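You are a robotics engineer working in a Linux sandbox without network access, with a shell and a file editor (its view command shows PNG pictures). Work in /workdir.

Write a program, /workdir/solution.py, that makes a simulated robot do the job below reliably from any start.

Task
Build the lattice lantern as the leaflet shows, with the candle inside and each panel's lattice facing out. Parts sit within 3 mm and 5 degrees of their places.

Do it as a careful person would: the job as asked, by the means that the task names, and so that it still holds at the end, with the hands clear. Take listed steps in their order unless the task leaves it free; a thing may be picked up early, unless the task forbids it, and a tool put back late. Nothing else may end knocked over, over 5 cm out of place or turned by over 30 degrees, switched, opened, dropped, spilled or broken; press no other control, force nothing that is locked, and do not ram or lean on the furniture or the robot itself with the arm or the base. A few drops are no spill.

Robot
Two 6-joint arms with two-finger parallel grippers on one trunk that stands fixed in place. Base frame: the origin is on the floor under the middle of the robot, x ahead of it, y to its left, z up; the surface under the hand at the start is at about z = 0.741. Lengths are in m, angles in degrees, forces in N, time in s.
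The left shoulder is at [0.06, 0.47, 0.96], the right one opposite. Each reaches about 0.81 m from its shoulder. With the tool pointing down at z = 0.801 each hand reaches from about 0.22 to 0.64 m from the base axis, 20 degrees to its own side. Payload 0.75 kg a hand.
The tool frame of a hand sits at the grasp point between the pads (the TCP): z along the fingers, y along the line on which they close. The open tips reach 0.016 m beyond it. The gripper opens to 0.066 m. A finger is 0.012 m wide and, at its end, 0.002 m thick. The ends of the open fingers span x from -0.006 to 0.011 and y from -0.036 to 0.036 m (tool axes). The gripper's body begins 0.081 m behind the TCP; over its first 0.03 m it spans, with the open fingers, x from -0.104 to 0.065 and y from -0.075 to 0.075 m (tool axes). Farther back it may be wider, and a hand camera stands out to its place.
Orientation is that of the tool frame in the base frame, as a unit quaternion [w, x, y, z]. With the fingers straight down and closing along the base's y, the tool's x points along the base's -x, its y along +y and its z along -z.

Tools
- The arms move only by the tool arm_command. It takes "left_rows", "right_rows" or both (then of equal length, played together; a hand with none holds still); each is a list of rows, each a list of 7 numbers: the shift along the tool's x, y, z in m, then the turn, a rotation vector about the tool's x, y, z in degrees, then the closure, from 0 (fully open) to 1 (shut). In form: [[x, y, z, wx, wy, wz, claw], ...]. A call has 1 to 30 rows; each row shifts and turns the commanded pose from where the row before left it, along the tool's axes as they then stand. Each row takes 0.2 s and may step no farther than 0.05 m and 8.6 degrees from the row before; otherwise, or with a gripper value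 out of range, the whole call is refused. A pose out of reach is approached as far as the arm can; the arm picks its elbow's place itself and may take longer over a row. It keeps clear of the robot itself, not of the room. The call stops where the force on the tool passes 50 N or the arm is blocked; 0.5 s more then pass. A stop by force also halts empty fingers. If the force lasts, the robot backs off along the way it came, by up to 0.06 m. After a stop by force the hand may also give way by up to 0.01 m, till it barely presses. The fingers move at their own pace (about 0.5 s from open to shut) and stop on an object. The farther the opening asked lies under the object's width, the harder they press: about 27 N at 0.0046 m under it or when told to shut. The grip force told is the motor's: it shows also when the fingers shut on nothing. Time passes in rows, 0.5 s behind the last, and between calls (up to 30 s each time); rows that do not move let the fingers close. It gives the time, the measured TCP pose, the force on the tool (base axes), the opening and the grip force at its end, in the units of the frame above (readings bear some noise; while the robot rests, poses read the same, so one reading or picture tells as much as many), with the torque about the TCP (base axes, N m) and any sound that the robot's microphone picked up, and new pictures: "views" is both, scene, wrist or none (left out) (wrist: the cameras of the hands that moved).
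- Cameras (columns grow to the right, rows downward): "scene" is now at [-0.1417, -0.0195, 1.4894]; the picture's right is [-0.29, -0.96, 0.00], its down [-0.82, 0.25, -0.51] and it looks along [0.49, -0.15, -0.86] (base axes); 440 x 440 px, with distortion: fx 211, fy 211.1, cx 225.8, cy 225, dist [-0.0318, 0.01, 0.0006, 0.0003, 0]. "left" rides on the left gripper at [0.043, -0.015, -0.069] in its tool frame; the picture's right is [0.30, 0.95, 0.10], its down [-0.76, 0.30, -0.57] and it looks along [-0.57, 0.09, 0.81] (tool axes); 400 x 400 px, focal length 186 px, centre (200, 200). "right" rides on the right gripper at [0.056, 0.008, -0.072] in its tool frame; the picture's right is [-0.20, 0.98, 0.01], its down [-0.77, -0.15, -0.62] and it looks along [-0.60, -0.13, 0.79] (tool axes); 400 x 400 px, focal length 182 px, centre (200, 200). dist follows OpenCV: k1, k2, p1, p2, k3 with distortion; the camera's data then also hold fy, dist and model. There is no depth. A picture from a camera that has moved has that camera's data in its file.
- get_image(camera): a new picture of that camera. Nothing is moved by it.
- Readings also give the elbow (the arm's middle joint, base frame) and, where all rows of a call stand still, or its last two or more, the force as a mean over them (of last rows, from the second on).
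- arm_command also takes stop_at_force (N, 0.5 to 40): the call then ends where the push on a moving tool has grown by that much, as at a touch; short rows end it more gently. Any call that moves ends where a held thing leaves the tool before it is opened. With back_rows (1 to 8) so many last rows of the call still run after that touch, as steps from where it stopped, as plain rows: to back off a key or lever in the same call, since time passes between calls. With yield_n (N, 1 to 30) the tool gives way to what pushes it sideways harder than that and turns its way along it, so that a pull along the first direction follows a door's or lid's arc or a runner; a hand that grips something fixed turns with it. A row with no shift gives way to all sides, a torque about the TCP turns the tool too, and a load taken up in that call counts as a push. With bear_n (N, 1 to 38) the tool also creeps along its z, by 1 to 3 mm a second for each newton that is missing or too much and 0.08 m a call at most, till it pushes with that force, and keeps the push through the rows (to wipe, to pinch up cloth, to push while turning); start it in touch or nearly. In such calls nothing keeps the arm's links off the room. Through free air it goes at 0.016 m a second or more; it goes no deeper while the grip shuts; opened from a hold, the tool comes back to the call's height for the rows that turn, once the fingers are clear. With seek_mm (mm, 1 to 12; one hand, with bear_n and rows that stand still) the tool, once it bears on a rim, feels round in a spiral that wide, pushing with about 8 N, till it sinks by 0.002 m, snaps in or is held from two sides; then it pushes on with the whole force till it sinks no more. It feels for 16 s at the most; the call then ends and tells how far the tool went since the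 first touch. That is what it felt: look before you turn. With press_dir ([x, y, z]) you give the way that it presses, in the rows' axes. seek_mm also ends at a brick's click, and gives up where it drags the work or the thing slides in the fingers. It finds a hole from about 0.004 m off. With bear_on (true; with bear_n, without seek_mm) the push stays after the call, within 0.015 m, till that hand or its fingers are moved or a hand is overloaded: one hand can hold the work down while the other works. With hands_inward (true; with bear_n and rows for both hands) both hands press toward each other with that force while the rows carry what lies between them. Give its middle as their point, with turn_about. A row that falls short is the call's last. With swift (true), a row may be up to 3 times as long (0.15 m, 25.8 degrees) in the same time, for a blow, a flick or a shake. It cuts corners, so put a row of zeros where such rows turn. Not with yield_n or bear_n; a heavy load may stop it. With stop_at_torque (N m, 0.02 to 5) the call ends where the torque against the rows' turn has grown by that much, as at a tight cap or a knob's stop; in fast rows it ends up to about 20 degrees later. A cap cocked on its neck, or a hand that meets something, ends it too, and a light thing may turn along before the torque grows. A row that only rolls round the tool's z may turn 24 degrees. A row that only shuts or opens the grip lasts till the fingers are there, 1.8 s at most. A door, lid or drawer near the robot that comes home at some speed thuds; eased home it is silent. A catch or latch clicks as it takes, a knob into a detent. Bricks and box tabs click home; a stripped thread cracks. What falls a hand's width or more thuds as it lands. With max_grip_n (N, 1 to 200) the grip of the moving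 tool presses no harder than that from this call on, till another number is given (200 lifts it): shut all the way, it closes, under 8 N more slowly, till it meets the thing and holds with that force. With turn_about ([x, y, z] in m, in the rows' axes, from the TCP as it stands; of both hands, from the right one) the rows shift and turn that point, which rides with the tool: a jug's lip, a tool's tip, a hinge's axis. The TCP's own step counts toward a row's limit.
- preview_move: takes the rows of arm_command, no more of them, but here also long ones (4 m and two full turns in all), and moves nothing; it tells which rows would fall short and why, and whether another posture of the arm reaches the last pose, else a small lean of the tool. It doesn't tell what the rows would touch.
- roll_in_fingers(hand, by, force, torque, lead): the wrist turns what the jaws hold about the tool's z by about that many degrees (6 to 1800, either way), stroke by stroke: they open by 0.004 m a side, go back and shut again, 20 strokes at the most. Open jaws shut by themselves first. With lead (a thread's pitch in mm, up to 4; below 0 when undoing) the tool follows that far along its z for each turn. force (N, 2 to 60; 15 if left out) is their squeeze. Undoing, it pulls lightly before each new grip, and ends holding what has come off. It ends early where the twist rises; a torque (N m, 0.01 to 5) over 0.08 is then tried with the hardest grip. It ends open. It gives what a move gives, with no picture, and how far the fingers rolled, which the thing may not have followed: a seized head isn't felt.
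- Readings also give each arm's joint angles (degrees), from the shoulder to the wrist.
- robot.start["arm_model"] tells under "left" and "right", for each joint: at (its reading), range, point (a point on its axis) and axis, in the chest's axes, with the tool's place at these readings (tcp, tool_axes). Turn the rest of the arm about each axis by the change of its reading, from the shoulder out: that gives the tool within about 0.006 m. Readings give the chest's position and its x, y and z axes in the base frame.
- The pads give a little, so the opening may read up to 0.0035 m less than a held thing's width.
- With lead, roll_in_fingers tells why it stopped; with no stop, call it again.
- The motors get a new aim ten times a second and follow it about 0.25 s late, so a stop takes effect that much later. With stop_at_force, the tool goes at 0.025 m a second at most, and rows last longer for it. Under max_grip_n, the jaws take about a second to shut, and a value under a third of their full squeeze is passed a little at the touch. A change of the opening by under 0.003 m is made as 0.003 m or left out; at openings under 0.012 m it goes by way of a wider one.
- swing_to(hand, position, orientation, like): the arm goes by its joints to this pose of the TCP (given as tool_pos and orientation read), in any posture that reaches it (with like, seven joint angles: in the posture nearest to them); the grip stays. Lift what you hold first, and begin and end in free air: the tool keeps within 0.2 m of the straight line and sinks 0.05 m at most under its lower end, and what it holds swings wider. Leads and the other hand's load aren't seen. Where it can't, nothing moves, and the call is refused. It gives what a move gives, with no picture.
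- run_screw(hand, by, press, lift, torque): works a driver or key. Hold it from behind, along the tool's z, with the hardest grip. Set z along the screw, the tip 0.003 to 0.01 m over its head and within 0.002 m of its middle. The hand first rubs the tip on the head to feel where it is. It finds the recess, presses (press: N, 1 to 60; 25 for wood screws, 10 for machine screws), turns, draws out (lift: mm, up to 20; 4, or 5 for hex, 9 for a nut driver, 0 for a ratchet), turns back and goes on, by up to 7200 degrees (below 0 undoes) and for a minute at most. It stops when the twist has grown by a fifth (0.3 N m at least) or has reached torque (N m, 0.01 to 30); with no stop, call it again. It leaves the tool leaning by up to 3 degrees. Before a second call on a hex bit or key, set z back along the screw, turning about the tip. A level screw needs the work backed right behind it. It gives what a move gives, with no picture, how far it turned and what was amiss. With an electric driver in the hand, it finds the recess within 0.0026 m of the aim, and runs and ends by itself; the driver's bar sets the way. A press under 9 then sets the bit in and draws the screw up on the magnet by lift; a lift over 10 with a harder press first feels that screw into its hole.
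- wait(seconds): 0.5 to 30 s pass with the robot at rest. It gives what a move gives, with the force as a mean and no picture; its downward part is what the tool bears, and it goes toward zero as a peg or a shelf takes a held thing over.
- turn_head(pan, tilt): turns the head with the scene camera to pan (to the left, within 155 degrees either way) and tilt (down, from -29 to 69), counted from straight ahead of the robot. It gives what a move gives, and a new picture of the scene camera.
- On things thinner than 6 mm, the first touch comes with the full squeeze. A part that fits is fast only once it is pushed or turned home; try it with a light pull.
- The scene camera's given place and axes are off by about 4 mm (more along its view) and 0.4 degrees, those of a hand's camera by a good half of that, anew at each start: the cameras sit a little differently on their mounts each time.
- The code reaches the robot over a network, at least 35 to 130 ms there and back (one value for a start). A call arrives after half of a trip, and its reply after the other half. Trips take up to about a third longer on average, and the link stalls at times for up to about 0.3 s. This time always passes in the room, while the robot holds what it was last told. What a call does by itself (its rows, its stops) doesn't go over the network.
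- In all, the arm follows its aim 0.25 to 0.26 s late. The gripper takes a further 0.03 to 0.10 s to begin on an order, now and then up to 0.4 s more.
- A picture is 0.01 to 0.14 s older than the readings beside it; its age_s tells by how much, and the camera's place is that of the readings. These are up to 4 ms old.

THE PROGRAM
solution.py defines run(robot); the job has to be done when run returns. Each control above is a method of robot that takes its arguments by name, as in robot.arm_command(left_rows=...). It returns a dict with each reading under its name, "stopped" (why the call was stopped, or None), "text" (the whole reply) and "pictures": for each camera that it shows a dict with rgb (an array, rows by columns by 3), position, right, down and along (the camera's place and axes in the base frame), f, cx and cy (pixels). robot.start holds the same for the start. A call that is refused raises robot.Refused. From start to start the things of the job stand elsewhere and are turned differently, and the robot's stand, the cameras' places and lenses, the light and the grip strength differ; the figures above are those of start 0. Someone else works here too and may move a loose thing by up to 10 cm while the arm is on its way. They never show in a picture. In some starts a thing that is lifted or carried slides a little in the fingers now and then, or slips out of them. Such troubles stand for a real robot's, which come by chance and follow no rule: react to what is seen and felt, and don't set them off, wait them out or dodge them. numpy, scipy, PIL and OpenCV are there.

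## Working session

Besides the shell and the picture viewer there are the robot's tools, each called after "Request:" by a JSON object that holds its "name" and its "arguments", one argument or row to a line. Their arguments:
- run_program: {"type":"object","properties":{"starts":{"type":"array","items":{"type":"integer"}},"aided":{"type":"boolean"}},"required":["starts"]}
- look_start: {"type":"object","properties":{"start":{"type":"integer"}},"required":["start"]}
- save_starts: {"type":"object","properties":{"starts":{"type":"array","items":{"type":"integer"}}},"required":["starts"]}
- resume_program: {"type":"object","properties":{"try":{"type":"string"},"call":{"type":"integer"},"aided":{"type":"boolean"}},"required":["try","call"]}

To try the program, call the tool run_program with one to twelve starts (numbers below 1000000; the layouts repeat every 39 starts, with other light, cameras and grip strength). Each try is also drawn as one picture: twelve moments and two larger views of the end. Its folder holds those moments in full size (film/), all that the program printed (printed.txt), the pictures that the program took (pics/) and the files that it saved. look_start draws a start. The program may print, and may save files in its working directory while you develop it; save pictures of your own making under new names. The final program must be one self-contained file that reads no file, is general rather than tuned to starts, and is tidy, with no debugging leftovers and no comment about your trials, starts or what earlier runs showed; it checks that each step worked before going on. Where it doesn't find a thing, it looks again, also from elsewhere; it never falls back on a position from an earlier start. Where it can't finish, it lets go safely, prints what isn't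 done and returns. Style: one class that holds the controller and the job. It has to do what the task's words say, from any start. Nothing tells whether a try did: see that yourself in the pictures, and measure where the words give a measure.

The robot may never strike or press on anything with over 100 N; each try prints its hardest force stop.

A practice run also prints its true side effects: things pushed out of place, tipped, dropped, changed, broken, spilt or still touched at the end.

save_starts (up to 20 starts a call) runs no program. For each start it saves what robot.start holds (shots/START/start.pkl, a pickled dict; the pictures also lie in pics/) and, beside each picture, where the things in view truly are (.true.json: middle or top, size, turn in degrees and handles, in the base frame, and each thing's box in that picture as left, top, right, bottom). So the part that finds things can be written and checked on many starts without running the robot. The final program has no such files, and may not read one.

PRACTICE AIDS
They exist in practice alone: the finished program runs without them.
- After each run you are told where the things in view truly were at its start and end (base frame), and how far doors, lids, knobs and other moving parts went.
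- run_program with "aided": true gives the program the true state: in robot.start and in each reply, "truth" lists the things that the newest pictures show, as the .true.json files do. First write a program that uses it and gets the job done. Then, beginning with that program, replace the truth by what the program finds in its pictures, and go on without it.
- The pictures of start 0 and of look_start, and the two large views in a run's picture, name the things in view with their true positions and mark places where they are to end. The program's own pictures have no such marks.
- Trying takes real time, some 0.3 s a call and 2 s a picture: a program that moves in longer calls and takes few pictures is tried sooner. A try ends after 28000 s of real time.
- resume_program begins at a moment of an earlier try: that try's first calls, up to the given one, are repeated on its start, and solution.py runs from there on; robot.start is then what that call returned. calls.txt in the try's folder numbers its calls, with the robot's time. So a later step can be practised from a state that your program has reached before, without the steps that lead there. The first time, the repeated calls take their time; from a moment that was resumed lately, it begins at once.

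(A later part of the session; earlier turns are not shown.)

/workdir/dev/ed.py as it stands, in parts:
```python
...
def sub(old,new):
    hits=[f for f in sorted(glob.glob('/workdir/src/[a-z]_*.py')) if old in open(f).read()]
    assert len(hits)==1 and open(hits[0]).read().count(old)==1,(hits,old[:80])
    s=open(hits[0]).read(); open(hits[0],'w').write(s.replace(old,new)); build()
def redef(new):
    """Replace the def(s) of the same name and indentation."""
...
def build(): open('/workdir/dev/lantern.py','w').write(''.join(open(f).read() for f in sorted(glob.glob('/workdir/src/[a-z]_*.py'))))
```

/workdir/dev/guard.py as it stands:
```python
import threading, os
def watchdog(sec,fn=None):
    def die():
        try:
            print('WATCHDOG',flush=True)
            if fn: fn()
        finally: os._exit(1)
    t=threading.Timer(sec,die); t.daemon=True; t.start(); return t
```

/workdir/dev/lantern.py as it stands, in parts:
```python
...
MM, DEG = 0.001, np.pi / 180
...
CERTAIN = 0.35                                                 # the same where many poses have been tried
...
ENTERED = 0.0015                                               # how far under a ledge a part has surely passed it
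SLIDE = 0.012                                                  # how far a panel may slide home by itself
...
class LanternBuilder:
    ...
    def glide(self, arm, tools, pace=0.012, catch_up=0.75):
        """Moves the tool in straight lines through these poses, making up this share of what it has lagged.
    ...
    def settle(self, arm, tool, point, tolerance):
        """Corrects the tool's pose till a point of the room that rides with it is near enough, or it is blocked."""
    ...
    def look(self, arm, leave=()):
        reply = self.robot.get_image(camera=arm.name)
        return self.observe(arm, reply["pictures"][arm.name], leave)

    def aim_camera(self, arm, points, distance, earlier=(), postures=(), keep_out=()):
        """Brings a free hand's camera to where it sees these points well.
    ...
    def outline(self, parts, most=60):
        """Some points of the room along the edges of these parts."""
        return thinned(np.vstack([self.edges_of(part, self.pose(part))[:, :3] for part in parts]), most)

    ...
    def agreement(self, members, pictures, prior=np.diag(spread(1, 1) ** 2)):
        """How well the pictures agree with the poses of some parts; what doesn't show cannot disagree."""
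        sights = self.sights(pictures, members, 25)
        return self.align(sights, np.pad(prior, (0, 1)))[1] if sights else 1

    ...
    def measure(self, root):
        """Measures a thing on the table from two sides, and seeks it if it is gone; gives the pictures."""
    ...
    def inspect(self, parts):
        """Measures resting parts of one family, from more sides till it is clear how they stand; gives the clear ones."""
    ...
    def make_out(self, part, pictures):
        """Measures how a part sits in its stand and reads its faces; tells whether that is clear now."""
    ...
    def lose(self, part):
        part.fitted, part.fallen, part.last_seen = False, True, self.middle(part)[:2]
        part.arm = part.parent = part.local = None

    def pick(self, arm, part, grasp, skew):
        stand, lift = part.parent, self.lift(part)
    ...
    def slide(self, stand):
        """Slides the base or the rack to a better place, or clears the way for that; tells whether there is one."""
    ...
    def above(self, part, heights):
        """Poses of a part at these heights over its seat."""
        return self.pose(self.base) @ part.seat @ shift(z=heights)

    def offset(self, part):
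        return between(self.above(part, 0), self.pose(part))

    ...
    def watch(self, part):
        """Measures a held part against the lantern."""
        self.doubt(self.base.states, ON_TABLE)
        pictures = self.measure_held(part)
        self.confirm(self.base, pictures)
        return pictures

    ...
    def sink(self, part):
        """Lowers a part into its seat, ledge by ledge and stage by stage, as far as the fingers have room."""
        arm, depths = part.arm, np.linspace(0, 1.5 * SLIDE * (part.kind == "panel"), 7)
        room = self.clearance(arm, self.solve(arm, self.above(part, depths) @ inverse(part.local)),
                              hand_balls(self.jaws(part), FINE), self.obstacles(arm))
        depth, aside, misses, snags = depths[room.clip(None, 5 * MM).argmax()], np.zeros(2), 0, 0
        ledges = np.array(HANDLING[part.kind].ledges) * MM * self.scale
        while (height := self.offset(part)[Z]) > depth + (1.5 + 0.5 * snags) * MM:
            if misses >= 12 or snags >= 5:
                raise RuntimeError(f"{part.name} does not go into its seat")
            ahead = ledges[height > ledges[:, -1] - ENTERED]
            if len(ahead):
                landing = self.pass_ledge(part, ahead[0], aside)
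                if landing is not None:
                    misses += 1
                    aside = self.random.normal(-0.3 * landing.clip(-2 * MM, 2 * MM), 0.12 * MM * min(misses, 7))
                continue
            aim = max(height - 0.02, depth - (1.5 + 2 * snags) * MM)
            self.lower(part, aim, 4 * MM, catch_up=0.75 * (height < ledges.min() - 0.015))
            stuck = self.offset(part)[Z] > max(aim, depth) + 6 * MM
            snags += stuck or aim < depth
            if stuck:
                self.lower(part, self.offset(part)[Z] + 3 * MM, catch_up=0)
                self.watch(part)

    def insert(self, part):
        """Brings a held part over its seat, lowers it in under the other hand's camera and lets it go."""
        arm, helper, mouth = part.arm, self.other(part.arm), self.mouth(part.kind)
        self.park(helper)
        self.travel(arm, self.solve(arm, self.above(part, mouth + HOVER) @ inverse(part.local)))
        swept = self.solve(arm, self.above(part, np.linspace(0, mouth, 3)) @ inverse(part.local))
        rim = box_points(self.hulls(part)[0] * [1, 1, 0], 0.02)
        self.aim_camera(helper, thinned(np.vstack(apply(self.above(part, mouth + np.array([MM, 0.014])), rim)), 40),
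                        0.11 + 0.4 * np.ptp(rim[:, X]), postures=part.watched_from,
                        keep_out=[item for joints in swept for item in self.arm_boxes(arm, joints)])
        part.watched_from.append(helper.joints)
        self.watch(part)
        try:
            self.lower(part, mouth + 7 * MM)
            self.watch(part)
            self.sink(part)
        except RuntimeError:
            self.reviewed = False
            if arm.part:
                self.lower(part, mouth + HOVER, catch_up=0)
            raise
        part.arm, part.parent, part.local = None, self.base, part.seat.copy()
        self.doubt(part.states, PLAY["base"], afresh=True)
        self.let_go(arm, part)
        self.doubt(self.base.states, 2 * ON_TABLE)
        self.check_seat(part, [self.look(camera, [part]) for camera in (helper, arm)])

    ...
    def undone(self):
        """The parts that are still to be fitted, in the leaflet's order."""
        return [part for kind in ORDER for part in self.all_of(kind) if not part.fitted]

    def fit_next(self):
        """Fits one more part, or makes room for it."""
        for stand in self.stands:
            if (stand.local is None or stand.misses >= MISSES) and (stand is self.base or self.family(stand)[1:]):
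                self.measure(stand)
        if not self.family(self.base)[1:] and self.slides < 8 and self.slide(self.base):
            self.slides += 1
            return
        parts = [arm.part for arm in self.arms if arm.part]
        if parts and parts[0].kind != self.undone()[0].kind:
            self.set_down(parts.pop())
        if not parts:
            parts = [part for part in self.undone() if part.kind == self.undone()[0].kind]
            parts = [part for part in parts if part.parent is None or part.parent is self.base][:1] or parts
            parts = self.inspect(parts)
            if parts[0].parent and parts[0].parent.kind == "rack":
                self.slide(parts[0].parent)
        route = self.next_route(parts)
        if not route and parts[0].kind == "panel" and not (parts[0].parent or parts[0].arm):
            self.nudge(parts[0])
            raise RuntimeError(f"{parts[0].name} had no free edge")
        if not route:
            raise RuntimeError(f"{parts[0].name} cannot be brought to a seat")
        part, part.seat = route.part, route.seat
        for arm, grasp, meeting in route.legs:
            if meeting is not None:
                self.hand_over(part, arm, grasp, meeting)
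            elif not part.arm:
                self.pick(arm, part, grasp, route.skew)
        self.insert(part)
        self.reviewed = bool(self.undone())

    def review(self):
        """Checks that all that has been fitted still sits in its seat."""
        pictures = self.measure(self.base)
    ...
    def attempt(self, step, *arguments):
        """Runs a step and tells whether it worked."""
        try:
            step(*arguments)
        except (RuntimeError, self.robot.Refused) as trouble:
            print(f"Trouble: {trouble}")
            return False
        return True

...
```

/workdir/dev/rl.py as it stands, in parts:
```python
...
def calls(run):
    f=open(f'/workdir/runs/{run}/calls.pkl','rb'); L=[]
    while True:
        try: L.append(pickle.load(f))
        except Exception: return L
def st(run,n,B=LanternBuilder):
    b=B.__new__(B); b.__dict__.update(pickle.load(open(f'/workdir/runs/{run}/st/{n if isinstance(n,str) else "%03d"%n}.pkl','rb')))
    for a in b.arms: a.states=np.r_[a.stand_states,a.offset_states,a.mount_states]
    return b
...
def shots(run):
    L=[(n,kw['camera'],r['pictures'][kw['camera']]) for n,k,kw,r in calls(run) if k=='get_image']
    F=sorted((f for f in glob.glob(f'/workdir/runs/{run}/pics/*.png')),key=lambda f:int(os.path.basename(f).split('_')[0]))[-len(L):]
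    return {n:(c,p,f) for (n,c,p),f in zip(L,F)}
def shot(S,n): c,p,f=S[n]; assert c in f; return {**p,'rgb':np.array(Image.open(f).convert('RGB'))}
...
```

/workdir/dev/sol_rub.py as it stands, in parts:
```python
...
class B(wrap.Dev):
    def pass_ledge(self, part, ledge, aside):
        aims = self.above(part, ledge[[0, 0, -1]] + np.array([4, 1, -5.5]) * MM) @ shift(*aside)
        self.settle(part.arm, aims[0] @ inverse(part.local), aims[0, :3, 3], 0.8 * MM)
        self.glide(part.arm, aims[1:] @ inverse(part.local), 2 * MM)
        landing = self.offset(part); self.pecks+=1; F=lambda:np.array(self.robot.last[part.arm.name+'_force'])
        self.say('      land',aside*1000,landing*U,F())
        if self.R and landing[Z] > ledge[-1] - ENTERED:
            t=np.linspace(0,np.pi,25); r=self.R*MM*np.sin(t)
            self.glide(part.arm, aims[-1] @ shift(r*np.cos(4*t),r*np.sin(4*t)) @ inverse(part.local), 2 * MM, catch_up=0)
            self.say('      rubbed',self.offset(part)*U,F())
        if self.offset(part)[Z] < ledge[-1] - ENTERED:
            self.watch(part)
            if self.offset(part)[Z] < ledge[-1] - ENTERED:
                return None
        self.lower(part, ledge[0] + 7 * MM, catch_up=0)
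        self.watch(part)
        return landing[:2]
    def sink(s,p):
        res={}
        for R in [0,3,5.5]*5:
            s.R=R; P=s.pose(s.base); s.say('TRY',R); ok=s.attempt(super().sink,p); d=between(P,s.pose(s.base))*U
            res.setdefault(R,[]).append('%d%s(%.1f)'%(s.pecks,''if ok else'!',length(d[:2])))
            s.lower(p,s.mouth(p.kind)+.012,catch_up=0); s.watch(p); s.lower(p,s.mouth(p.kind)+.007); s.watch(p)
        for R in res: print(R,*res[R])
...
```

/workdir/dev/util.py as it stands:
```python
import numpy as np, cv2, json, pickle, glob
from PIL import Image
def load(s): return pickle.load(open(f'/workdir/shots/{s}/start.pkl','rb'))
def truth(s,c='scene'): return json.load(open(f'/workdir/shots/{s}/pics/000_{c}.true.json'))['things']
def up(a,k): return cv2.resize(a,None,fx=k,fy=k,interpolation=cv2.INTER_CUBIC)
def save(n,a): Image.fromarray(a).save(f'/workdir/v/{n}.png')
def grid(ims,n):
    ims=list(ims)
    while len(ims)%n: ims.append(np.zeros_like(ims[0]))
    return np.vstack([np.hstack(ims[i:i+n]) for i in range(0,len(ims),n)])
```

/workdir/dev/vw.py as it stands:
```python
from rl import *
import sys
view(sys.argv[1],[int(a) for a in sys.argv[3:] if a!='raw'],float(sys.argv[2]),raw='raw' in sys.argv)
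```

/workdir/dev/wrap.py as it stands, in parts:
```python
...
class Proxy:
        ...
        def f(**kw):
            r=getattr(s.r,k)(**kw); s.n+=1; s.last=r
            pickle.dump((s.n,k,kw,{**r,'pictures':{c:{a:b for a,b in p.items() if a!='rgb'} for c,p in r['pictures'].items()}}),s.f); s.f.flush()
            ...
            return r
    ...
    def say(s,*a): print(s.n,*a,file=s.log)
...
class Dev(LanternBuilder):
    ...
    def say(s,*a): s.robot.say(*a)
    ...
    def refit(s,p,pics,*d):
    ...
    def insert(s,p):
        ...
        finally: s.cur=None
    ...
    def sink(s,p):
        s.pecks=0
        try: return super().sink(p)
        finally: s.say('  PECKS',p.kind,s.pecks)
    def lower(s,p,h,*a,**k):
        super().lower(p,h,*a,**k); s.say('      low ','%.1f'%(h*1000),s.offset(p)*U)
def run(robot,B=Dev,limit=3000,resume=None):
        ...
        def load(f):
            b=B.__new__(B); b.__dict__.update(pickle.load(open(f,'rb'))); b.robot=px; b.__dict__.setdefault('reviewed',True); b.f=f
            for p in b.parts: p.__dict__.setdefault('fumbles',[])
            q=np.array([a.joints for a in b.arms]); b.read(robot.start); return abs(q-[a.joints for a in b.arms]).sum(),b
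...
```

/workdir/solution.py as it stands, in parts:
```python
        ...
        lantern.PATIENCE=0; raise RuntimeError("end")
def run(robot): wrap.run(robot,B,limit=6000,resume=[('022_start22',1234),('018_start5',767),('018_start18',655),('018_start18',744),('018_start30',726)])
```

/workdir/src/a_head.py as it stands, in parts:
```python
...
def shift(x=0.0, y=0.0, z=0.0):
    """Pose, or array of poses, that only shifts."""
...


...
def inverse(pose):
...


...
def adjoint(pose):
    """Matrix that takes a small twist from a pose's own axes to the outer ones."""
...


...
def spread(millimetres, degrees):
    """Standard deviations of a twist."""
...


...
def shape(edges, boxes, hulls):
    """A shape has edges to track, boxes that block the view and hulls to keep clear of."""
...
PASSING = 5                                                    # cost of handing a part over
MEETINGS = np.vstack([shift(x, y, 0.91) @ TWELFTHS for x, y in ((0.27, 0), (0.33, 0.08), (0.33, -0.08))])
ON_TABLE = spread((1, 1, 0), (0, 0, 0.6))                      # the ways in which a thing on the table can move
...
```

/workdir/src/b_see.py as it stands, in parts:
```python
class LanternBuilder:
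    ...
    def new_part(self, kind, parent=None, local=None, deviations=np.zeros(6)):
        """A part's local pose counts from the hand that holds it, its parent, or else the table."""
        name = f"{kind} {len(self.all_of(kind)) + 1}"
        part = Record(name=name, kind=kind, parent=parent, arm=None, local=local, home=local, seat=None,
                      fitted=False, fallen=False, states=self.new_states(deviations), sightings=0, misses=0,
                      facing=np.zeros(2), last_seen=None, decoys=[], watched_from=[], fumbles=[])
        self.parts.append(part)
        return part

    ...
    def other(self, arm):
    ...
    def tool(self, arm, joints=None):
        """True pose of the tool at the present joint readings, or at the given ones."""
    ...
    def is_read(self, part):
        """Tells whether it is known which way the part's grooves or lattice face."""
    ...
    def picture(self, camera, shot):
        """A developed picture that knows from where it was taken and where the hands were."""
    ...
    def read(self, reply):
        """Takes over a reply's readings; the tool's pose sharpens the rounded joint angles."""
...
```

```bash
cd /workdir; sed -i "s/('018_start30',726)/('018_start36',245),('018_start5',143)/" solution.py; grep -n "resume" solution.py;  awk '$1>=378 && $1<=420' runs/018_start36/log.txt | cut -c1-150
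```

```text
32:def run(robot): wrap.run(robot,B,limit=6000,resume=[('022_start22',1234),('018_start5',767),('018_start18',655),('018_start18',744),('018_start36',245),('018_start5',143)])
378  check post 3
378   refit post 3 0.41 [ 0.9  0.7 -1.3  0.2 -0.1  0.5]
378  placed post 3
378 === step post cpu=42 s=0.9543 z=0.7357
385   refit holder 1 0.63 [-0.  -0.1  0.   0.   0.   0. ]
385  pick post 4 left tilt 0 [  0.    0.  102.3] skew 0
388    confirm holder 1 0.48 [526.4 233.5] 49.1
393   closed w=18.6 [ 0.1 -0.2 -0.4  0.1 -0.2 -0.1]
394  insert post 4 left [49.6 49.6  9.5]
399   refit post 4 0.36 [ 0.6 -1.6 -8.6 -1.1 -0.5  0.6]
399    confirm base 1 0.47 [349.6   0.7] 97.0 now [ 1.7 -2.  25.6 -0.8 -0.8  1.1]
400       low  18.5 [-0.9 -1.2 17.6 -0.3  0.2 -0.2]
402   refit post 4 0.42 [ 0.5  1.3 -7.9  1.2 -0.1 -0.4]
402    confirm base 1 0.47 [349.6   0.7] 97.0 now [-0.3  0.1  9.5  0.7 -0.  -0.8]
403       low  -1.5 [ 0.1 -0.  -0.1  0.2 -0.3 -0.3]
403   PECKS post 0
407  check post 4
407   refit post 4 0.47 [-0.6 -0.1 -0.1  0.2  0.2 -0.3]
407  placed post 4
407 === step panel cpu=44 s=0.9542 z=0.7357
412   refit rack 1 0.51 [-0.3  0.2  0.   0.   0.   0.1]
412   refit panel 1 0.45 [ 0.1 -0.1  0.1 -0.1 -0.   0.2]
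412   refit panel 2 0.50 [0.  0.  0.  0.1 0.  0. ]
412   refit panel 3 0.52 [ 0.4 -0.3  0.1  0.  -0.2  0.1]
412   refit panel 4 0.50 [ 0.5 -0.3  0.2  0.1 -0.   0.2]
414   refit panel 1 0.47 [ 0.  0.  0. -0. -0.  0.]
414   refit panel 2 0.48 [-0.1 -0.1  0.1  0.1  0.1  0. ]
414   refit panel 3 0.47 [ 0.2  0.3 -0.   0.  -0.1  0.3]
414   refit panel 4 0.47 [-0.1  0.1 -0.   0.1  0.1  0.1]
416   refit panel 2 0.49 [-0.3 -0.   0.  -0.   0.   0. ]
416   refit panel 3 0.51 [ 0.   0.1 -0.   0.1 -0.1 -0.2]
416   refit panel 4 0.48 [ 0.1 -0.1  0.  -0.1 -0.   0.1]
418   refit panel 2 0.47 [-0.   0.1 -0.   0.1  0.1  0.1]
418   refit panel 3 0.47 [-0.2  0.1 -0.1  0.1  0.  -0. ]
418   refit panel 4 0.46 [-0.2 -0.1 -0.1  0.   0.   0. ]
```

Request:
{"name": "resume_program", "arguments": {
  "try": "018_start36",
  "call": 245
}}

```text
start 36: the program ran to its end; ended at 2215 s after 801 calls; force stops 0; side effects: lantern base on the floor; lantern post3 on the floor; lantern candle on the floor; picture: runs/026_start36/film.png
truly, at the start (base frame, m): lantern base middle [0.555, -0.02, 0.748], turned -145.0 degrees; grooved post middle [0.488, 0.232, 0.817], turned 142.0 degrees; grooved post middle [0.532, 0.282, 0.817], turned 48.0 degrees; grooved post middle [0.537, 0.188, 0.817], turned -132.0 degrees; grooved post middle [0.582, 0.237, 0.817], turned 53.0 degrees; lattice panel middle [0.288, -0.173, 0.799], turned 72.0 degrees; lattice panel middle [0.339, -0.189, 0.799], turned 72.0 degrees; lattice panel middle [0.39, -0.205, 0.799], turned 72.0 degrees; lattice panel middle [0.441, -0.221, 0.799], turned 72.0 degrees; battery candle middle [0.386, -0.06, 0.756], turned 140.0 degrees; top rail middle [0.421, -0.425, 0.744], turned -86.0 degrees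; top rail middle [0.396, 0.224, 0.744], turned -113.0 degrees; dark handle bar middle [0.36, 0.081, 0.748], turned 31.0 degrees; panel holder middle [0.365, -0.197, 0.751], turned -108.0 degrees; post holder middle [0.535, 0.235, 0.751], turned -42.0 degrees
truly, at the end (base frame, m): lantern base middle [0.598, 0.517, 0.018], turned 21.0 degrees; grooved post middle [0.485, 0.233, 0.817], turned 142.0 degrees; grooved post middle [0.53, 0.283, 0.817], turned 48.0 degrees; grooved post middle [0.37, -0.013, 0.747], turned 146.0 degrees; grooved post middle [0.633, 0.448, 0.007], turned 103.0 degrees; lattice panel middle [0.288, -0.173, 0.799], turned 72.0 degrees; lattice panel middle [0.339, -0.189, 0.799], turned 72.0 degrees; lattice panel middle [0.39, -0.205, 0.799], turned 72.0 degrees; lattice panel middle [0.441, -0.221, 0.799], turned 72.0 degrees; battery candle middle [-0.6, 0.928, 0.016], turned 160.0 degrees; top rail middle [0.421, -0.425, 0.744], turned -86.0 degrees; top rail middle [0.396, 0.224, 0.744], turned -113.0 degrees; dark handle bar middle [0.309, 0.201, 0.748], turned 90.0 degrees; candleholder middle [0.481, -0.528, 0.764], turned -45.0 degrees; candleholder middle [0.332, -0.613, 0.761], turned -80.0 degrees; panel holder middle [0.365, -0.197, 0.751], turned -108.0 degrees
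truly, parts that move: display tray left ear turns from 90 (shut) to 0 (open) degrees: -0 at the start, -0 to -0 on the way, -0 at the end
/workdir/runs/018_start36/st/step245.pkl 0.0022
709 Trouble: base 1 is not where it was
733 Trouble: base 1 is nowhere to be seen
755 Trouble: base 1 is nowhere to be seen
777 Trouble: base 1 is nowhere to be seen
799 Trouble: base 1 is nowhere to be seen
821 Trouble: base 1 is nowhere to be seen
843 Trouble: base 1 is nowhere to be seen
865 Trouble: base 1 is nowhere to be seen
887 Trouble: base 1 is nowhere to be seen
908 Trouble: base 1 is nowhere to be seen
930 Trouble: base 1 is nowhere to be seen
952 Trouble: base 1 is nowhere to be seen
973 Trouble: base 1 is nowhere to be seen
995 Trouble: base 1 is nowhere to be seen
1017 Trouble: base 1 is nowhere to be seen
1039 Trouble: base 1 is nowhere to be seen
1046 Not fitted: post 1, post 3, post 4, panel 1, panel 2, panel 3, panel 4, rail 1, rail 2, handle 1
fitted 2
```

Request:
{"name": "resume_program", "arguments": {
  "try": "018_start5",
  "call": 143
}}

```text
start 5: the program ran to its end; ended at 2495 s after 890 calls; force stops 0; side effects: lantern candle on the floor; picture: runs/027_start5/film.png
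truly, at the start (base frame, m): lantern base middle [0.553, 0.119, 0.757], turned 7.0 degrees; grooved post middle [0.436, 0.361, 0.829], turned -19.0 degrees; grooved post middle [0.497, 0.325, 0.829], turned -32.0 degrees; grooved post middle [0.4, 0.301, 0.829], turned -44.0 degrees; grooved post middle [0.461, 0.265, 0.829], turned 162.0 degrees; lattice panel middle [0.482, -0.064, 0.811], turned 97.0 degrees; lattice panel middle [0.538, -0.058, 0.811], turned 97.0 degrees; lattice panel middle [0.594, -0.051, 0.811], turned 97.0 degrees; lattice panel middle [0.65, -0.045, 0.811], turned 97.0 degrees; battery candle middle [0.409, 0.011, 0.765], turned -5.0 degrees; top rail middle [0.591, 0.353, 0.753], turned -77.0 degrees; top rail middle [0.317, -0.206, 0.753], turned 107.0 degrees; dark handle bar middle [0.382, 0.087, 0.757], turned -20.0 degrees; post holder middle [0.448, 0.313, 0.76], turned -121.0 degrees; panel holder middle [0.566, -0.055, 0.76], turned -83.0 degrees
truly, at the end (base frame, m): lantern base middle [0.327, 0.276, 0.775], turned -97.0 degrees; grooved post middle [0.493, 0.288, 0.784], turned 39.0 degrees; grooved post middle [0.596, 0.237, 0.756], turned 2.0 degrees; grooved post middle [0.366, -0.009, 0.756], turned 131.0 degrees; grooved post middle [0.463, 0.262, 0.829], turned 160.0 degrees; lattice panel middle [0.482, -0.064, 0.811], turned 97.0 degrees; lattice panel middle [0.538, -0.058, 0.811], turned 97.0 degrees; lattice panel middle [0.594, -0.051, 0.811], turned 97.0 degrees; lattice panel middle [0.65, -0.045, 0.811], turned 97.0 degrees; battery candle middle [0.043, 2.166, 0.024], turned -18.0 degrees; top rail middle [0.613, 0.364, 0.753], turned -50.0 degrees; top rail middle [0.317, -0.206, 0.753], turned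 107.0 degrees; dark handle bar middle [-0.047, 0.19, 0.052], turned -3.0 degrees; candleholder middle [0.432, -0.533, 0.772], turned -15.0 degrees; post holder middle [0.451, 0.311, 0.76], turned -121.0 degrees; candleholder middle [0.558, -0.535, 0.769], turned -142.0 degrees
truly, parts that move: display tray left wall turns from 90 (shut) to 0 (open) degrees: -0 at the start, -0 to -0 on the way, -0 at the end; display tray left ear turns from 90 (shut) to 0 (open) degrees: -0 at the start, -0 to -0 on the way, -0 at the end
/workdir/runs/018_start5/st/step143.pkl 0.0020
328 Trouble: base 1 is not where it was
352 Trouble: base 1 is nowhere to be seen
374 Trouble: base 1 is nowhere to be seen
425 Trouble: base 1 is nowhere to be seen
476 Trouble: base 1 is nowhere to be seen
526 Trouble: base 1 is nowhere to be seen
576 Trouble: base 1 is nowhere to be seen
626 Trouble: base 1 is nowhere to be seen
676 Trouble: base 1 is nowhere to be seen
726 Trouble: base 1 is nowhere to be seen
776 Trouble: base 1 is nowhere to be seen
826 Trouble: base 1 is nowhere to be seen
876 Trouble: base 1 is nowhere to be seen
926 Trouble: base 1 is nowhere to be seen
976 Trouble: base 1 is nowhere to be seen
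1026 Trouble: base 1 is nowhere to be seen
1033 Not fitted: post 1, post 2, post 3, post 4, panel 1, panel 2, panel 3, panel 4, rail 1, rail 2, handle 1
fitted 1
```

```bash
cd /workdir/runs; for r in 026_start36 027_start5; do echo $r; grep "TRY\|PECKS" $r/log.txt | awk '{printf "%s ", ($2=="TRY")? "R"$3":" : $4}'; echo; done; awk '$1>=695 && $1<=712' 026_start36/log.txt | cut -c1-150; awk '$1>=314 && $1<=330' 027_start5/log.txt | cut -c1-150; cd ../dev; python vw.py 026_start36 1.2 704 705 708 709
```

```text
026_start36
R0: 3 R3: 2 R5.5: 2 R0: 3 R3: 6 R5.5: 1 R0: 10 R3: 2 R5.5: 1 R0: 5 R3: 1 R5.5: 1 R0: 2 R3: 1 
027_start5
R0: 2 R3: 1 R5.5: 1 R0: 2 R3: 1 R5.5: 1 R0: 2 R3: 1 R5.5: 1 
699       land [0. 0.] [-0.5 -0.3 10.3 -0.1  0.1  0.2] [-4.2  5.7  7.5]
702       rubbed [-0.5 -1.4  5.4 -0.4  0.2 -0.2] [-1.9  1.2  1.6]
704   refit post 1 0.44 [-1.  -0.1 -0.7 -0.2  0.4  0.4]
704    confirm base 1 0.56 [351.7   9.6] 100.5 now [-1.6 -0.4  5.1 -0.5  0.6  0. ]
705       low  -1.5 [ 0.2 -0.5  0.6 -0.2  0.3 -0.1]
705   PECKS post 1
706       low  23.4 [ 6.5 -1.9 14.2 -0.3 -1.2 -0.4]
707    missed right base 1:1
708    missed left base 1:2
708   refit post 1 0.37 [ 0.7  0.6 -0.1  0.2 -0.4  0.2]
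708    confirm base 1 0.11 [351.7   9.6] 100.5 now [ 5.9 -1.7 15.7 -0.1 -1.1 -0.4]
709       low  29.5 [ 4.5 -1.4 22.1 -0.  -0.7 -0.4]
709 PRINT Trouble: base 1 is not where it was
315   refit post 4 0.49 [ 0.4 -0.  -0.3 -0.  -0.2  0. ]
315    confirm base 1 0.57 [333.7  67.3] 100.9 now [-0.4  0.1 19.6  0.3 -0.  -0.2]
315 TRY 5.5
317       land [0. 0.] [-1.9 -1.2 10.8 -0.2  0.3  0.2] [ 2.  -1.7 11.1]
321       rubbed [ 0.1  1.   4.7  0.   0.3 -0. ] [-5.3  6.6 -0.4]
323   refit post 4 0.47 [ 2.9 -0.2 -0.9 -0.1 -1.5  0. ]
323    confirm base 1 0.59 [332.1  69.2] 101.3 now [-0.   0.   5.6  0.2 -0.4  0.5]
324       low  -1.5 [-1.8 -1.1  0.5  0.1  0.6 -0. ]
324   PECKS post 1
325       low  24.1 [ 4.8 -0.9 15.   0.1 -0.7 -0.3]
326    missed right base 1:1
327    missed left base 1:2
327   refit post 4 0.44 [ 0.9 -0.6 -0.6 -0.5 -0.9 -0.6]
327    confirm base 1 0.11 [332.1  69.2] 101.3 now [ 5.  -1.3 14.4 -0.2 -0.9 -0.4]
328       low  30.1 [ 4.7  0.8 20.1  0.1 -0.8 -0.4]
328 PRINT Trouble: base 1 is not where it was
```

View /workdir/v/a.png

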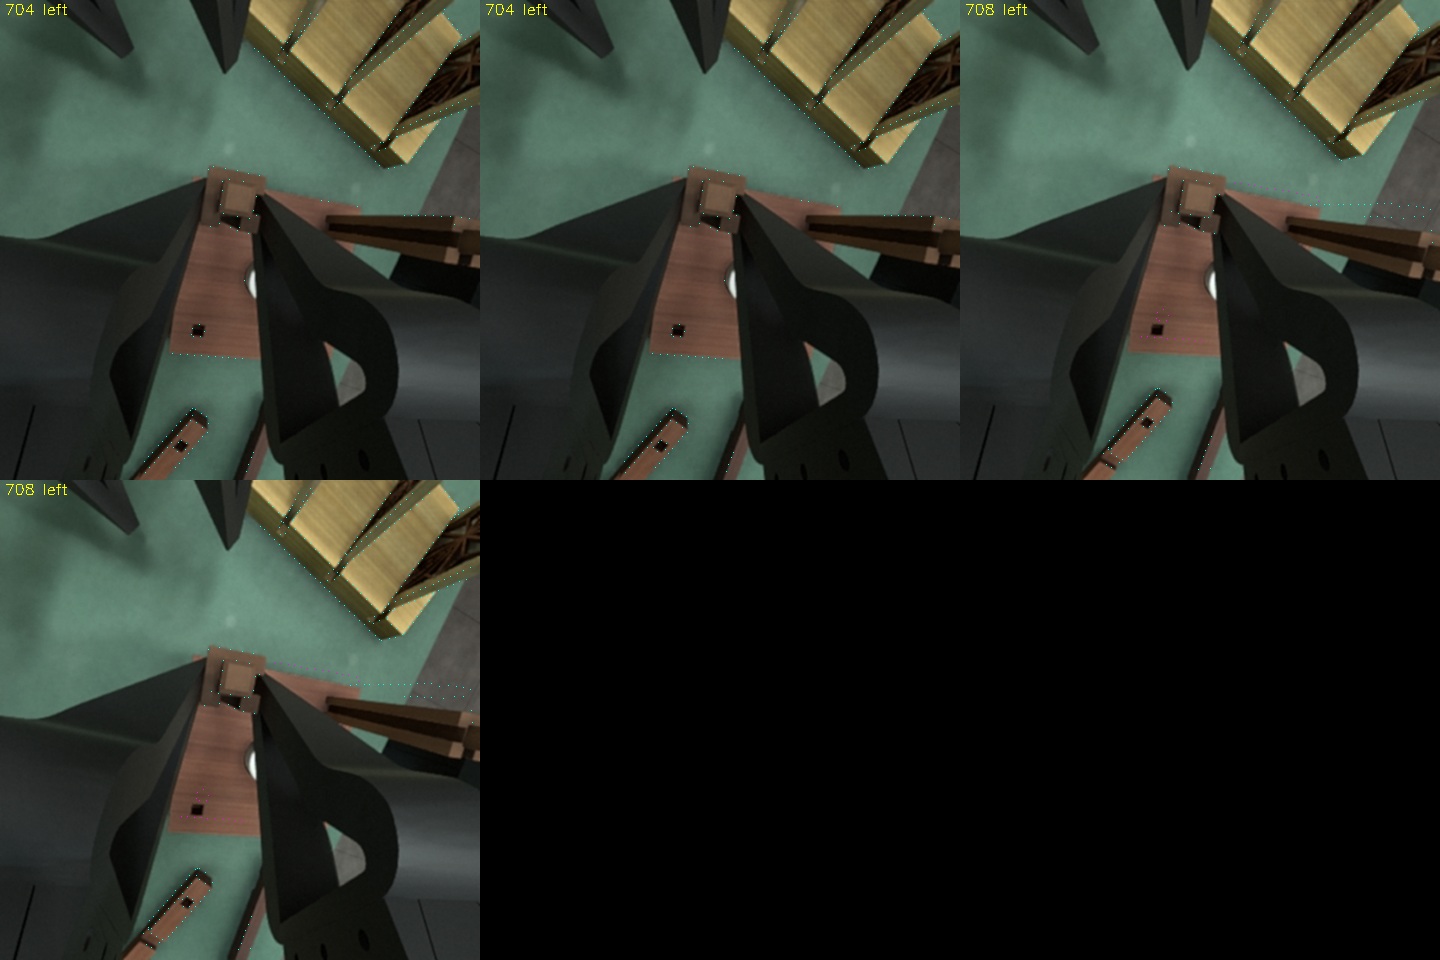

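```bash
cd /workdir/dev; cat rl.py; cat > r1.py <<'E'
from rl import *
import glob
lag={}; 
for d in sorted(glob.glob('/workdir/runs/018_*')+glob.glob('/workdir/runs/022_*')):
    run=d.split('/')[-1]; C=calls(run); L=[l.split() for l in open(d+'/log.txt')]; S=sorted(int(f.split('/')[-1][:-4]) for f in glob.glob(d+'/st/[0-9]*.pkl')); cur=None
    for w in L:
        if len(w)<2: continue
        if w[1]=='pick': cur=(w[2],w[4])
        if w[1]=='pass': cur=None
        if w[1]=='closed' and cur and cur[0] not in('base','rack'):
            n=int(w[0]); b=st(run,max(s for s in S if s<=n)); arm=b.arms[cur[1]=='right']; b.read(C[n-1][3]); z0=b.tool(arm)[2,3]; b.read(C[n][3]); dz=(b.tool(arm)[2,3]-z0)*1000
            lag.setdefault(cur[0],[]).append(dz-(35 if dz<50 else 70))
for k,v in lag.items(): print(k,np.sort(v))
for run in('026_start36','027_start5'):
    print([round(float(l.split('[')[1].split()[2])-float(l.split()[2]),1) for l in open(f'/workdir/runs/{run}/log.txt') if ' low ' in l and 22<float(l.split()[2])<26])
E
python r1.py
```

```text
from wrap import *
from util import save,grid
from PIL import Image
def calls(run):
    f=open(f'/workdir/runs/{run}/calls.pkl','rb'); L=[]
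    while True:
        try: L.append(pickle.load(f))
        except Exception: return L
def st(run,n,B=LanternBuilder):
    b=B.__new__(B); b.__dict__.update(pickle.load(open(f'/workdir/runs/{run}/st/{n if isinstance(n,str) else "%03d"%n}.pkl','rb')))
    for a in b.arms: a.states=np.r_[a.stand_states,a.offset_states,a.mount_states]
    return b
def plot(series,xr,yr,w=500,h=330,title=''):
    im=np.full((h,w,3),255,np.uint8); f=lambda x,y:(int((x-xr[0])/(xr[1]-xr[0])*w),int(h-(y-yr[0])/(yr[1]-yr[0])*h))
    for r,ax in((xr,0),(yr,1)):
        s=10**np.floor(np.log10((r[1]-r[0])/3)); s*=2 if (r[1]-r[0])/s>12 else 1
        for v in np.arange(np.ceil(r[0]/s),r[1]/s)*s:
            a,b=(f(v,yr[0]),f(v,yr[1])) if ax==0 else (f(xr[0],v),f(xr[1],v)); cv2.line(im,a,b,(150,)*3 if abs(v)<1e-9 else (225,)*3); cv2.putText(im,'%g'%round(v,4),(a[0]+1,a[1]-2),0,.35,(0,0,0))
    for (x,y),c in zip(series,[(220,0,0),(0,0,220),(0,150,0),(200,130,0)]):
        for p in zip(x,y): cv2.circle(im,f(*np.clip(p,-1e4,1e4)),1,c,-1)
    cv2.putText(im,title,(40,14),0,.5,(0,0,0)); return im
def shots(run):
    L=[(n,kw['camera'],r['pictures'][kw['camera']]) for n,k,kw,r in calls(run) if k=='get_image']
    F=sorted((f for f in glob.glob(f'/workdir/runs/{run}/pics/*.png')),key=lambda f:int(os.path.basename(f).split('_')[0]))[-len(L):]
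    return {n:(c,p,f) for (n,c,p),f in zip(L,F)}
def shot(S,n): c,p,f=S[n]; assert c in f; return {**p,'rgb':np.array(Image.open(f).convert('RGB'))}
def overlay(b,pic,k=1,parts=None):
    im=cv2.resize(pic.rgb.clip(0,255).astype(np.uint8),None,fx=k,fy=k,interpolation=cv2.INTER_CUBIC)
    for p in b.located() if parts is None else parts:
        _,v,e=b.sight(pic,[p])
        for u in trace(pic,v,e)[0][::2]:
            x,y=((u+.5)*k-.5).round().astype(int); im[y,x]=(255,0,255) if p.misses else (0,255,255)
    return im
def view(run,ns,k=1,cols=3,raw=False):
    S=shots(run); ims=[]
    for n in ns:
        n=min(S,key=lambda m:abs(m-n)); c=S[n][0]; s=shot(S,n)
        if c=='scene': im=cv2.resize(s['rgb'][40:280,90:400],(int(400*k),int(400*k)),interpolation=cv2.INTER_CUBIC)
        else: b=st(run,n); im=overlay(b,b.picture(b.arms[c=='right'],s),k,[] if raw else None)
        cv2.putText(im,f'{n} {c}',(4,14),0,.5,(255,255,0)); ims.append(im)
    save('a',grid(ims,min(cols,len(ims))))
rail [-3.7 -3.5 -3.2 -2.6 -2.5 -1.5 -1.2 -1.1 -0.7 -0.5 -0.3  0.2  0.3  0.5  0.6  0.6  0.6  0.9  1.4  1.6  1.6  1.7  2.1  2.3  2.5  2.7  2.7  3.1  3.5  3.7]
candle [-3.6 -3.1 -3.1 -2.6 -2.3 -0.6 -0.6 -0.3 -0.2  0.1  0.4  0.9  1.   1.   1.   1.4  1.5  1.7  2.4]
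post [-4.6 -4.3 -3.9 -3.9 -3.7 -3.6 -3.3 -2.3 -2.2 -2.  -2.  -1.8 -1.5 -1.5 -1.4 -1.2 -1.2 -1.2 -1.  -1.  -0.9 -0.8 -0.8 -0.8 -0.6 -0.6 -0.5 -0.5 -0.3 -0.3 -0.3 -0.2 -0.2 -0.1  0.1  0.2  0.4  0.4  0.7
  0.8  1.   1.3  1.5  2.   2.   2.2  3.2  3.6]
panel [-8.7 -7.9 -7.4 -7.1 -6.6 -6.4 -6.4 -6.  -5.7 -5.6 -5.3 -5.3 -5.3 -5.  -4.6 -3.8 -3.2 -3.1 -3.  -2.5 -2.3 -2.3 -1.9 -1.8 -1.8 -1.3 -1.3 -1.2 -1.  -0.9 -0.8 -0.8 -0.7 -0.6 -0.6 -0.2  0.3  0.4  1.3
  2.   2.   2.2  2.3]
handle [-3.4 -2.6 -2.5 -2.1 -1.3 -1.1 -0.8 -0.8  0.3  0.3  1.1  1.7  1.9  1.9  2.1  2.9]
[-4.6, -1.8, -2.7, -3.7, -5.5, -4.0, -3.1, -1.6, -3.3, -2.7, -2.1, -1.7, -2.2, -9.2]
[-1.1, 1.0, -1.9, -1.0, -2.5, -3.5, -1.9, -0.7, -9.1]
```

```bash
cd /workdir/dev; cat > r2.py <<'E'
from rl import *
import glob,sys
for d in sorted(sum([glob.glob('/workdir/runs/'+p) for p in sys.argv[1:]],[])):
    run=d.split('/')[-1]; L=[l.split() for l in open(d+'/log.txt')]; S=shots(run); cur=None; out=[]
    for w in L:
        if len(w)<2: continue
        if w[1]=='insert' and w[2]=='post': cur=w[2]+' '+w[3]
        if w[1]=='confirm' and cur:
            n=int(w[0]); b=st(run,n); p=[q for q in b.parts if q.name==cur][0]; cur=None
            pics=[b.picture(b.other(p.arm),shot(S,n-1)),b.picture(p.arm,shot(S,n))]
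            m=adjoint(inverse(p.local)@PINCH)*spread((3,.6,3),(1,3,1)); a=p.local; sc=[]
            for Q in QUARTERS: p.local=a; sc.append(b.refit(p,pics,adjoint(inverse(Q))@m@m.T@adjoint(inverse(Q)).T,Q[None]))
            out.append('%.2f/%.2f'%(sc[0],max(sc[1:])))
    print(run,*out,flush=True)
E
python r2.py '018_*' > /tmp/o1 & python r2.py '022_*' '016_*' > /tmp/o2; wait; cat /tmp/o1 /tmp/o2
```

```text
018_start18 0.45/0.42 0.40/0.38 0.43/0.38 0.39/0.37
018_start19 0.48/0.44
018_start25 0.45/0.42 0.45/0.41 0.42/0.38 0.41/0.37
018_start26 0.45/0.41 0.48/0.47 0.44/0.37 0.42/0.42
018_start28 0.44/0.38 0.42/0.38 0.46/0.42 0.43/0.37
018_start30 0.48/0.42 0.43/0.41 0.45/0.44 0.41/0.38 0.40/0.37
018_start36 0.44/0.42 0.43/0.44 0.42/0.40 0.36/0.32
018_start5 0.47/0.45 0.47/0.45 0.45/0.44 0.44/0.39
016_start10 0.44/0.45 0.42/0.39 0.47/0.46 0.41/0.36
016_start11 0.44/0.37 0.45/0.39 0.45/0.42 0.45/0.41
016_start12 0.45/0.42 0.36/0.29 0.42/0.40 0.38/0.31
016_start13 0.44/0.45 0.47/0.42 0.41/0.39 0.41/0.35
016_start14 0.45/0.42 0.42/0.36 0.48/0.44 0.43/0.42
016_start15 0.42/0.43 0.37/0.33 0.51/0.47 0.43/0.34
016_start18
016_start19 0.34/0.32 0.27/0.27
016_start21 0.44/0.43 0.41/0.37 0.39/0.38 0.41/0.41
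016_start5 0.48/0.48 0.46/0.44 0.41/0.38 0.40/0.36 0.43/0.42
022_start12 0.43/0.40 0.40/0.36 0.43/0.43 0.41/0.37
022_start2 0.51/0.49 0.46/0.42
022_start22 0.37/0.45 0.22/0.24 0.45/0.46 0.47/0.45 0.45/0.42 0.38/0.36
022_start7 0.49/0.45 0.44/0.44 0.38/0.35 0.44/0.48
```

```bash
cd /workdir; cp -r src src_v4; cd dev; cat ed.py; cat > e15.py <<'E'
from ed import *
redef('''    def pass_ledge(self, part, ledge, aside):
        """Tries once to lower a part past heights at which it can catch, with the aim this far aside.

        If it lands on a rim, it is rubbed round and, failing that, raised again.
        Gives how far off the part has landed, or None if it is in.
        """
        def entered():
            return self.offset(part)[Z] < ledge[-1] - ENTERED

        aims = self.above(part, ledge[[0, 0, -1]] + np.array([4, 1, -5.5]) * MM) @ shift(*aside)
        self.settle(part.arm, aims[0] @ inverse(part.local), aims[0, :3, 3], 0.8 * MM)
        self.glide(part.arm, aims[1:] @ inverse(part.local), 2 * MM)
        landing = self.offset(part)[:2]
        if not entered():
            self.glide(part.arm, aims[-1] @ SPIRAL @ inverse(part.local), 2 * MM, catch_up=0)
        if entered():
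            self.watch(part)
        if entered():
            return None
        self.lower(part, ledge[0] + 7 * MM, catch_up=0)
        self.watch(part)
        return landing
''')
sub('''        while (height := self.offset(part)[Z]) > depth + (1.5 + 0.5 * snags) * MM:
            if misses >= 12 or snags >= 5:
                raise RuntimeError(f"{part.name} does not go into its seat")
''','''        while (height := self.offset(part)[Z]) > depth + (1.5 + 0.5 * snags) * MM and misses < 8 and snags < 5:
''')
sub('''                self.lower(part, self.offset(part)[Z] + 3 * MM, catch_up=0)
                self.watch(part)
''','''                self.lower(part, self.offset(part)[Z] + 3 * MM, catch_up=0)
                self.watch(part)
        if height > min(depth + SLIDE, ledges.min() - ENTERED):
            raise RuntimeError(f"{part.name} does not go into its seat")
''')
sub('''MEETINGS =''','''SPIRAL = np.array([shift(*5 * MM * np.sin(angle / 4) * np.array([np.cos(angle), np.sin(angle)]))
                   for angle in np.linspace(0, 4 * np.pi, 25)])  # how a part is rubbed round till it drops in
MEETINGS =''')
redef('''    def inspect(self, parts, pictures):
        """Adds pictures from more sides till it is clear how some parts stand; gives the clear ones."""
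        arm = pictures[0].camera
        unclear = [part for part in parts if not self.is_read(part) or self.agreement([part], pictures) < CERTAIN]
        while (unclear := [part for part in unclear if not self.make_out(part, pictures)]) and len(pictures) < 7:
            self.aim_camera(arm, self.outline(unclear[:1]), 0.17, pictures)
            pictures.append(self.look(arm, unclear))
        if len(unclear) == len(parts):
            raise RuntimeError(f"it cannot be told which way {unclear[0].name} faces")
        return [part for part in parts if part not in unclear]
''')
sub('''        part.watched_from.append(helper.joints)
        self.watch(part)
        try:
''','''        pictures = self.watch(part)
        if not self.is_read(part):
            self.inspect([part], pictures)
            return
        part.watched_from.append(helper.joints)
        try:
''')
sub('''lowers it in under the other hand's camera and lets it go."""''','''lowers it in under the other hand's camera and lets it go.

        A part that has lain on the table only has its faces read there, as its route may have to change.
        """''')
sub('''            parts = [part for part in self.undone() if part.kind == self.undone()[0].kind]
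            parts = [part for part in parts if part.parent is None or part.parent is self.base][:1] or parts
            parts = self.inspect(parts)
            if parts[0].parent and parts[0].parent.kind == "rack":
                self.slide(parts[0].parent)
''','''            parts = self.next_parts()
''')
sub('''    def fit_next(self):''','''    def next_parts(self):
        """Measures the parts to choose from next; fallen ones come first, and those that gave trouble last."""
        parts = [part for part in self.undone() if part.kind == self.undone()[0].kind]
        first = min(parts, key=lambda part: part.setbacks - 0.5 * part.fallen)
        parts = [part for part in parts if part is first or part.parent and part.parent is first.parent]
        for part in parts:
            part.setbacks += 1
        pictures = self.measure(first.parent or first)
        if first.parent:
            parts = self.inspect(parts, pictures)
            if first.parent.kind == "rack":
                self.slide(first.parent)
        return parts

    def fit_next(self):''')
sub('''        self.insert(part)
        self.reviewed = bool(self.undone())
''','''        self.insert(part)
        self.reviewed = bool(self.undone())
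        for other in self.parts:
            other.setbacks = 0
''')
sub('''        part.arm = part.parent = part.local = None
''','''        part.arm = part.parent = part.local = None
        part.facing, part.setbacks, part.fumbles = np.zeros(2), 0, []
''')
sub('sightings=0, misses=0,\n                      facing','sightings=0, misses=0, setbacks=0,\n                      facing')
sub('except (RuntimeError, self.robot.Refused) as trouble','except Exception as trouble')
build()
E
grep -n "fumbles" ../src/*.py
```

```text
import glob
def sub(old,new):
    hits=[f for f in sorted(glob.glob('/workdir/src/[a-z]_*.py')) if old in open(f).read()]
    assert len(hits)==1 and open(hits[0]).read().count(old)==1,(hits,old[:80])
    s=open(hits[0]).read(); open(hits[0],'w').write(s.replace(old,new)); build()
def redef(new):
    """Replace the def(s) of the same name and indentation."""
    import re
    new=new.strip('\n')+'\n'; ind=re.match(' *',new).group(); name=re.search(r'def (\w+)\(',new).group(1)
    pat=re.compile(r'^%sdef %s\(.*\n(?:(?:%s .*)?\n)*'%(ind,name,ind),re.M)
    for f in sorted(glob.glob('/workdir/src/[a-z]_*.py')):
        s=open(f).read(); m=pat.search(s)
        if m:
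            tail=len(m.group())-len(m.group().rstrip('\n'))
            open(f,'w').write(s[:m.start()]+new+'\n'*(tail-1)+s[m.end():]); return build()
    raise KeyError(name)
def undef(name,ind='    '):
    redef(ind+'def %s(): XX'%name); sub(ind+'def %s(): XX\n\n'%name+('' if ind else '\n'),'')
def build(): open('/workdir/dev/lantern.py','w').write(''.join(open(f).read() for f in sorted(glob.glob('/workdir/src/[a-z]_*.py'))))
../src/b_see.py:51:                      facing=np.zeros(2), last_seen=None, decoys=[], watched_from=[], fumbles=[])
../src/c_move.py:222:        for fumble in part.fumbles:
../src/d_job.py:204:        part.fumbles.append(grasp)
../src/d_job.py:205:        if len(part.fumbles) > 1 and not part.arm and part not in self.stands:
```

```bash
cd /workdir/dev; python - <<'E'
s=open('e15.py').read()
a=s.index("sub('''    def fit_next(self):'''"); b=s.index("sub('except (RuntimeError")
s=s[:a]+'''sub(\'\'\'    def fit_next(self):\'\'\',\'\'\'    def next_parts(self):
        """Measures the parts to choose from next; where there is trouble, loose ones and those in a stand take turns."""
        parts = [part for part in self.undone() if part.kind == self.undone()[0].kind]
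        first = min(parts, key=lambda part: (part.parent is not self.base, part.rounds, not part.fallen))
        parts = [part for part in parts if part is first or part.parent and part.parent is first.parent]
        for part in parts:
            part.rounds += 1
            part.fallen |= part.rounds > 2 and not part.parent
        pictures = self.measure(first.parent or first)
        if first.parent:
            parts = self.inspect(parts, pictures)
            if first.parent.kind == "rack":
                self.slide(first.parent)
        return parts

    def fit_next(self):\'\'\')
sub('sightings=0, misses=0,\\n                      facing','sightings=0, misses=0, rounds=0,\\n                      facing')
'''+s[b:]
open('e15.py','w').write(s)
s=open('wrap.py').read()
s=s.replace("p.__dict__.setdefault('fumbles',[])","p.__dict__.setdefault('fumbles',[]); p.__dict__.setdefault('rounds',0)")
s=s.replace("    def lower(s,p,h","""    def attempt(s,step,*a):
        def f():
            try: step(*a)
            except RuntimeError: raise
            except Exception: s.say(traceback.format_exc()); print('BUG',traceback.format_exc()[-300:]); raise
        return super().attempt(f)
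    def glide(s,arm,tools,*a,**k):
        if np.shape(tools)==SPIRAL.shape: s.say('      rub',s.offset(arm.part)*U); s.rubs+=1
        return super().glide(arm,tools,*a,**k)
    def lower(s,p,h""").replace("s.pecks=0","s.pecks=s.rubs=0").replace("s.say('  PECKS',p.kind,s.pecks)","s.say('  PECKS',p.kind,s.pecks,s.rubs)")
open('wrap.py','w').write(s)
E
python e15.py && timeout 280 python fake.py 7; cat sm.sh
```

```text
300 26.182340515
cd /workdir/runs; for d in $1_*; do echo ${d#*_} $(grep PECKS $d/log.txt | awk '{printf "%s%s ",substr($3,1,2),$4}') $(grep -c ' pass ' $d/log.txt)p $(grep ' slide' $d/log.txt | awk '{printf "%s ",$3}') $(tail -1 $d/log.txt); done
```

```bash
cd /workdir/dev; grep -n "def next_parts" -A18 lantern.py; grep -n "SPIRAL" lantern.py; grep -n "except Exception" lantern.py; cat sol_dev.py; ls ../runs | tail -3; sed -i 's/printf "%s%s ",substr($3,1,2),$4/printf "%s%s%s ",substr($3,1,2),$4,($5>0?"r":"")/' sm.sh; timeout 280 python fake.py 7
```

```text
1828:    def next_parts(self):
1829-        """Measures the parts to choose from next; where there is trouble, loose ones and those in a stand take turns."""
1830-        parts = [part for part in self.undone() if part.kind == self.undone()[0].kind]
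1831-        first = min(parts, key=lambda part: (part.parent is not self.base, part.rounds, not part.fallen))
1832-        parts = [part for part in parts if part is first or part.parent and part.parent is first.parent]
1833-        for part in parts:
1834-            part.rounds += 1
1835-            part.fallen |= part.rounds > 2 and not part.parent
1836-        pictures = self.measure(first.parent or first)
1837-        if first.parent:
1838-            parts = self.inspect(parts, pictures)
1839-            if first.parent.kind == "rack":
1840-                self.slide(first.parent)
1841-        return parts
1842-
1843-    def fit_next(self):
1844-        """Fits one more part, or makes room for it."""
1845-        for stand in self.stands:
1846-            if (stand.local is None or stand.misses >= MISSES) and (stand is self.base or self.family(stand)[1:]):
451:SPIRAL = np.array([shift(*5 * MM * np.sin(angle / 4) * np.array([np.cos(angle), np.sin(angle)]))
1738:            self.glide(part.arm, aims[-1] @ SPIRAL @ inverse(part.local), 2 * MM, catch_up=0)
1893:        except Exception as trouble:
import sys; sys.path.insert(0,'/workdir/dev')
import wrap
def run(robot): wrap.run(robot,limit=6000)
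025_start18
026_start36
027_start5
300 27.544277848
```

```bash
cd /workdir; cp dev/sol_dev.py solution.py; python -c "import solution"
```

```text
(no output)
```

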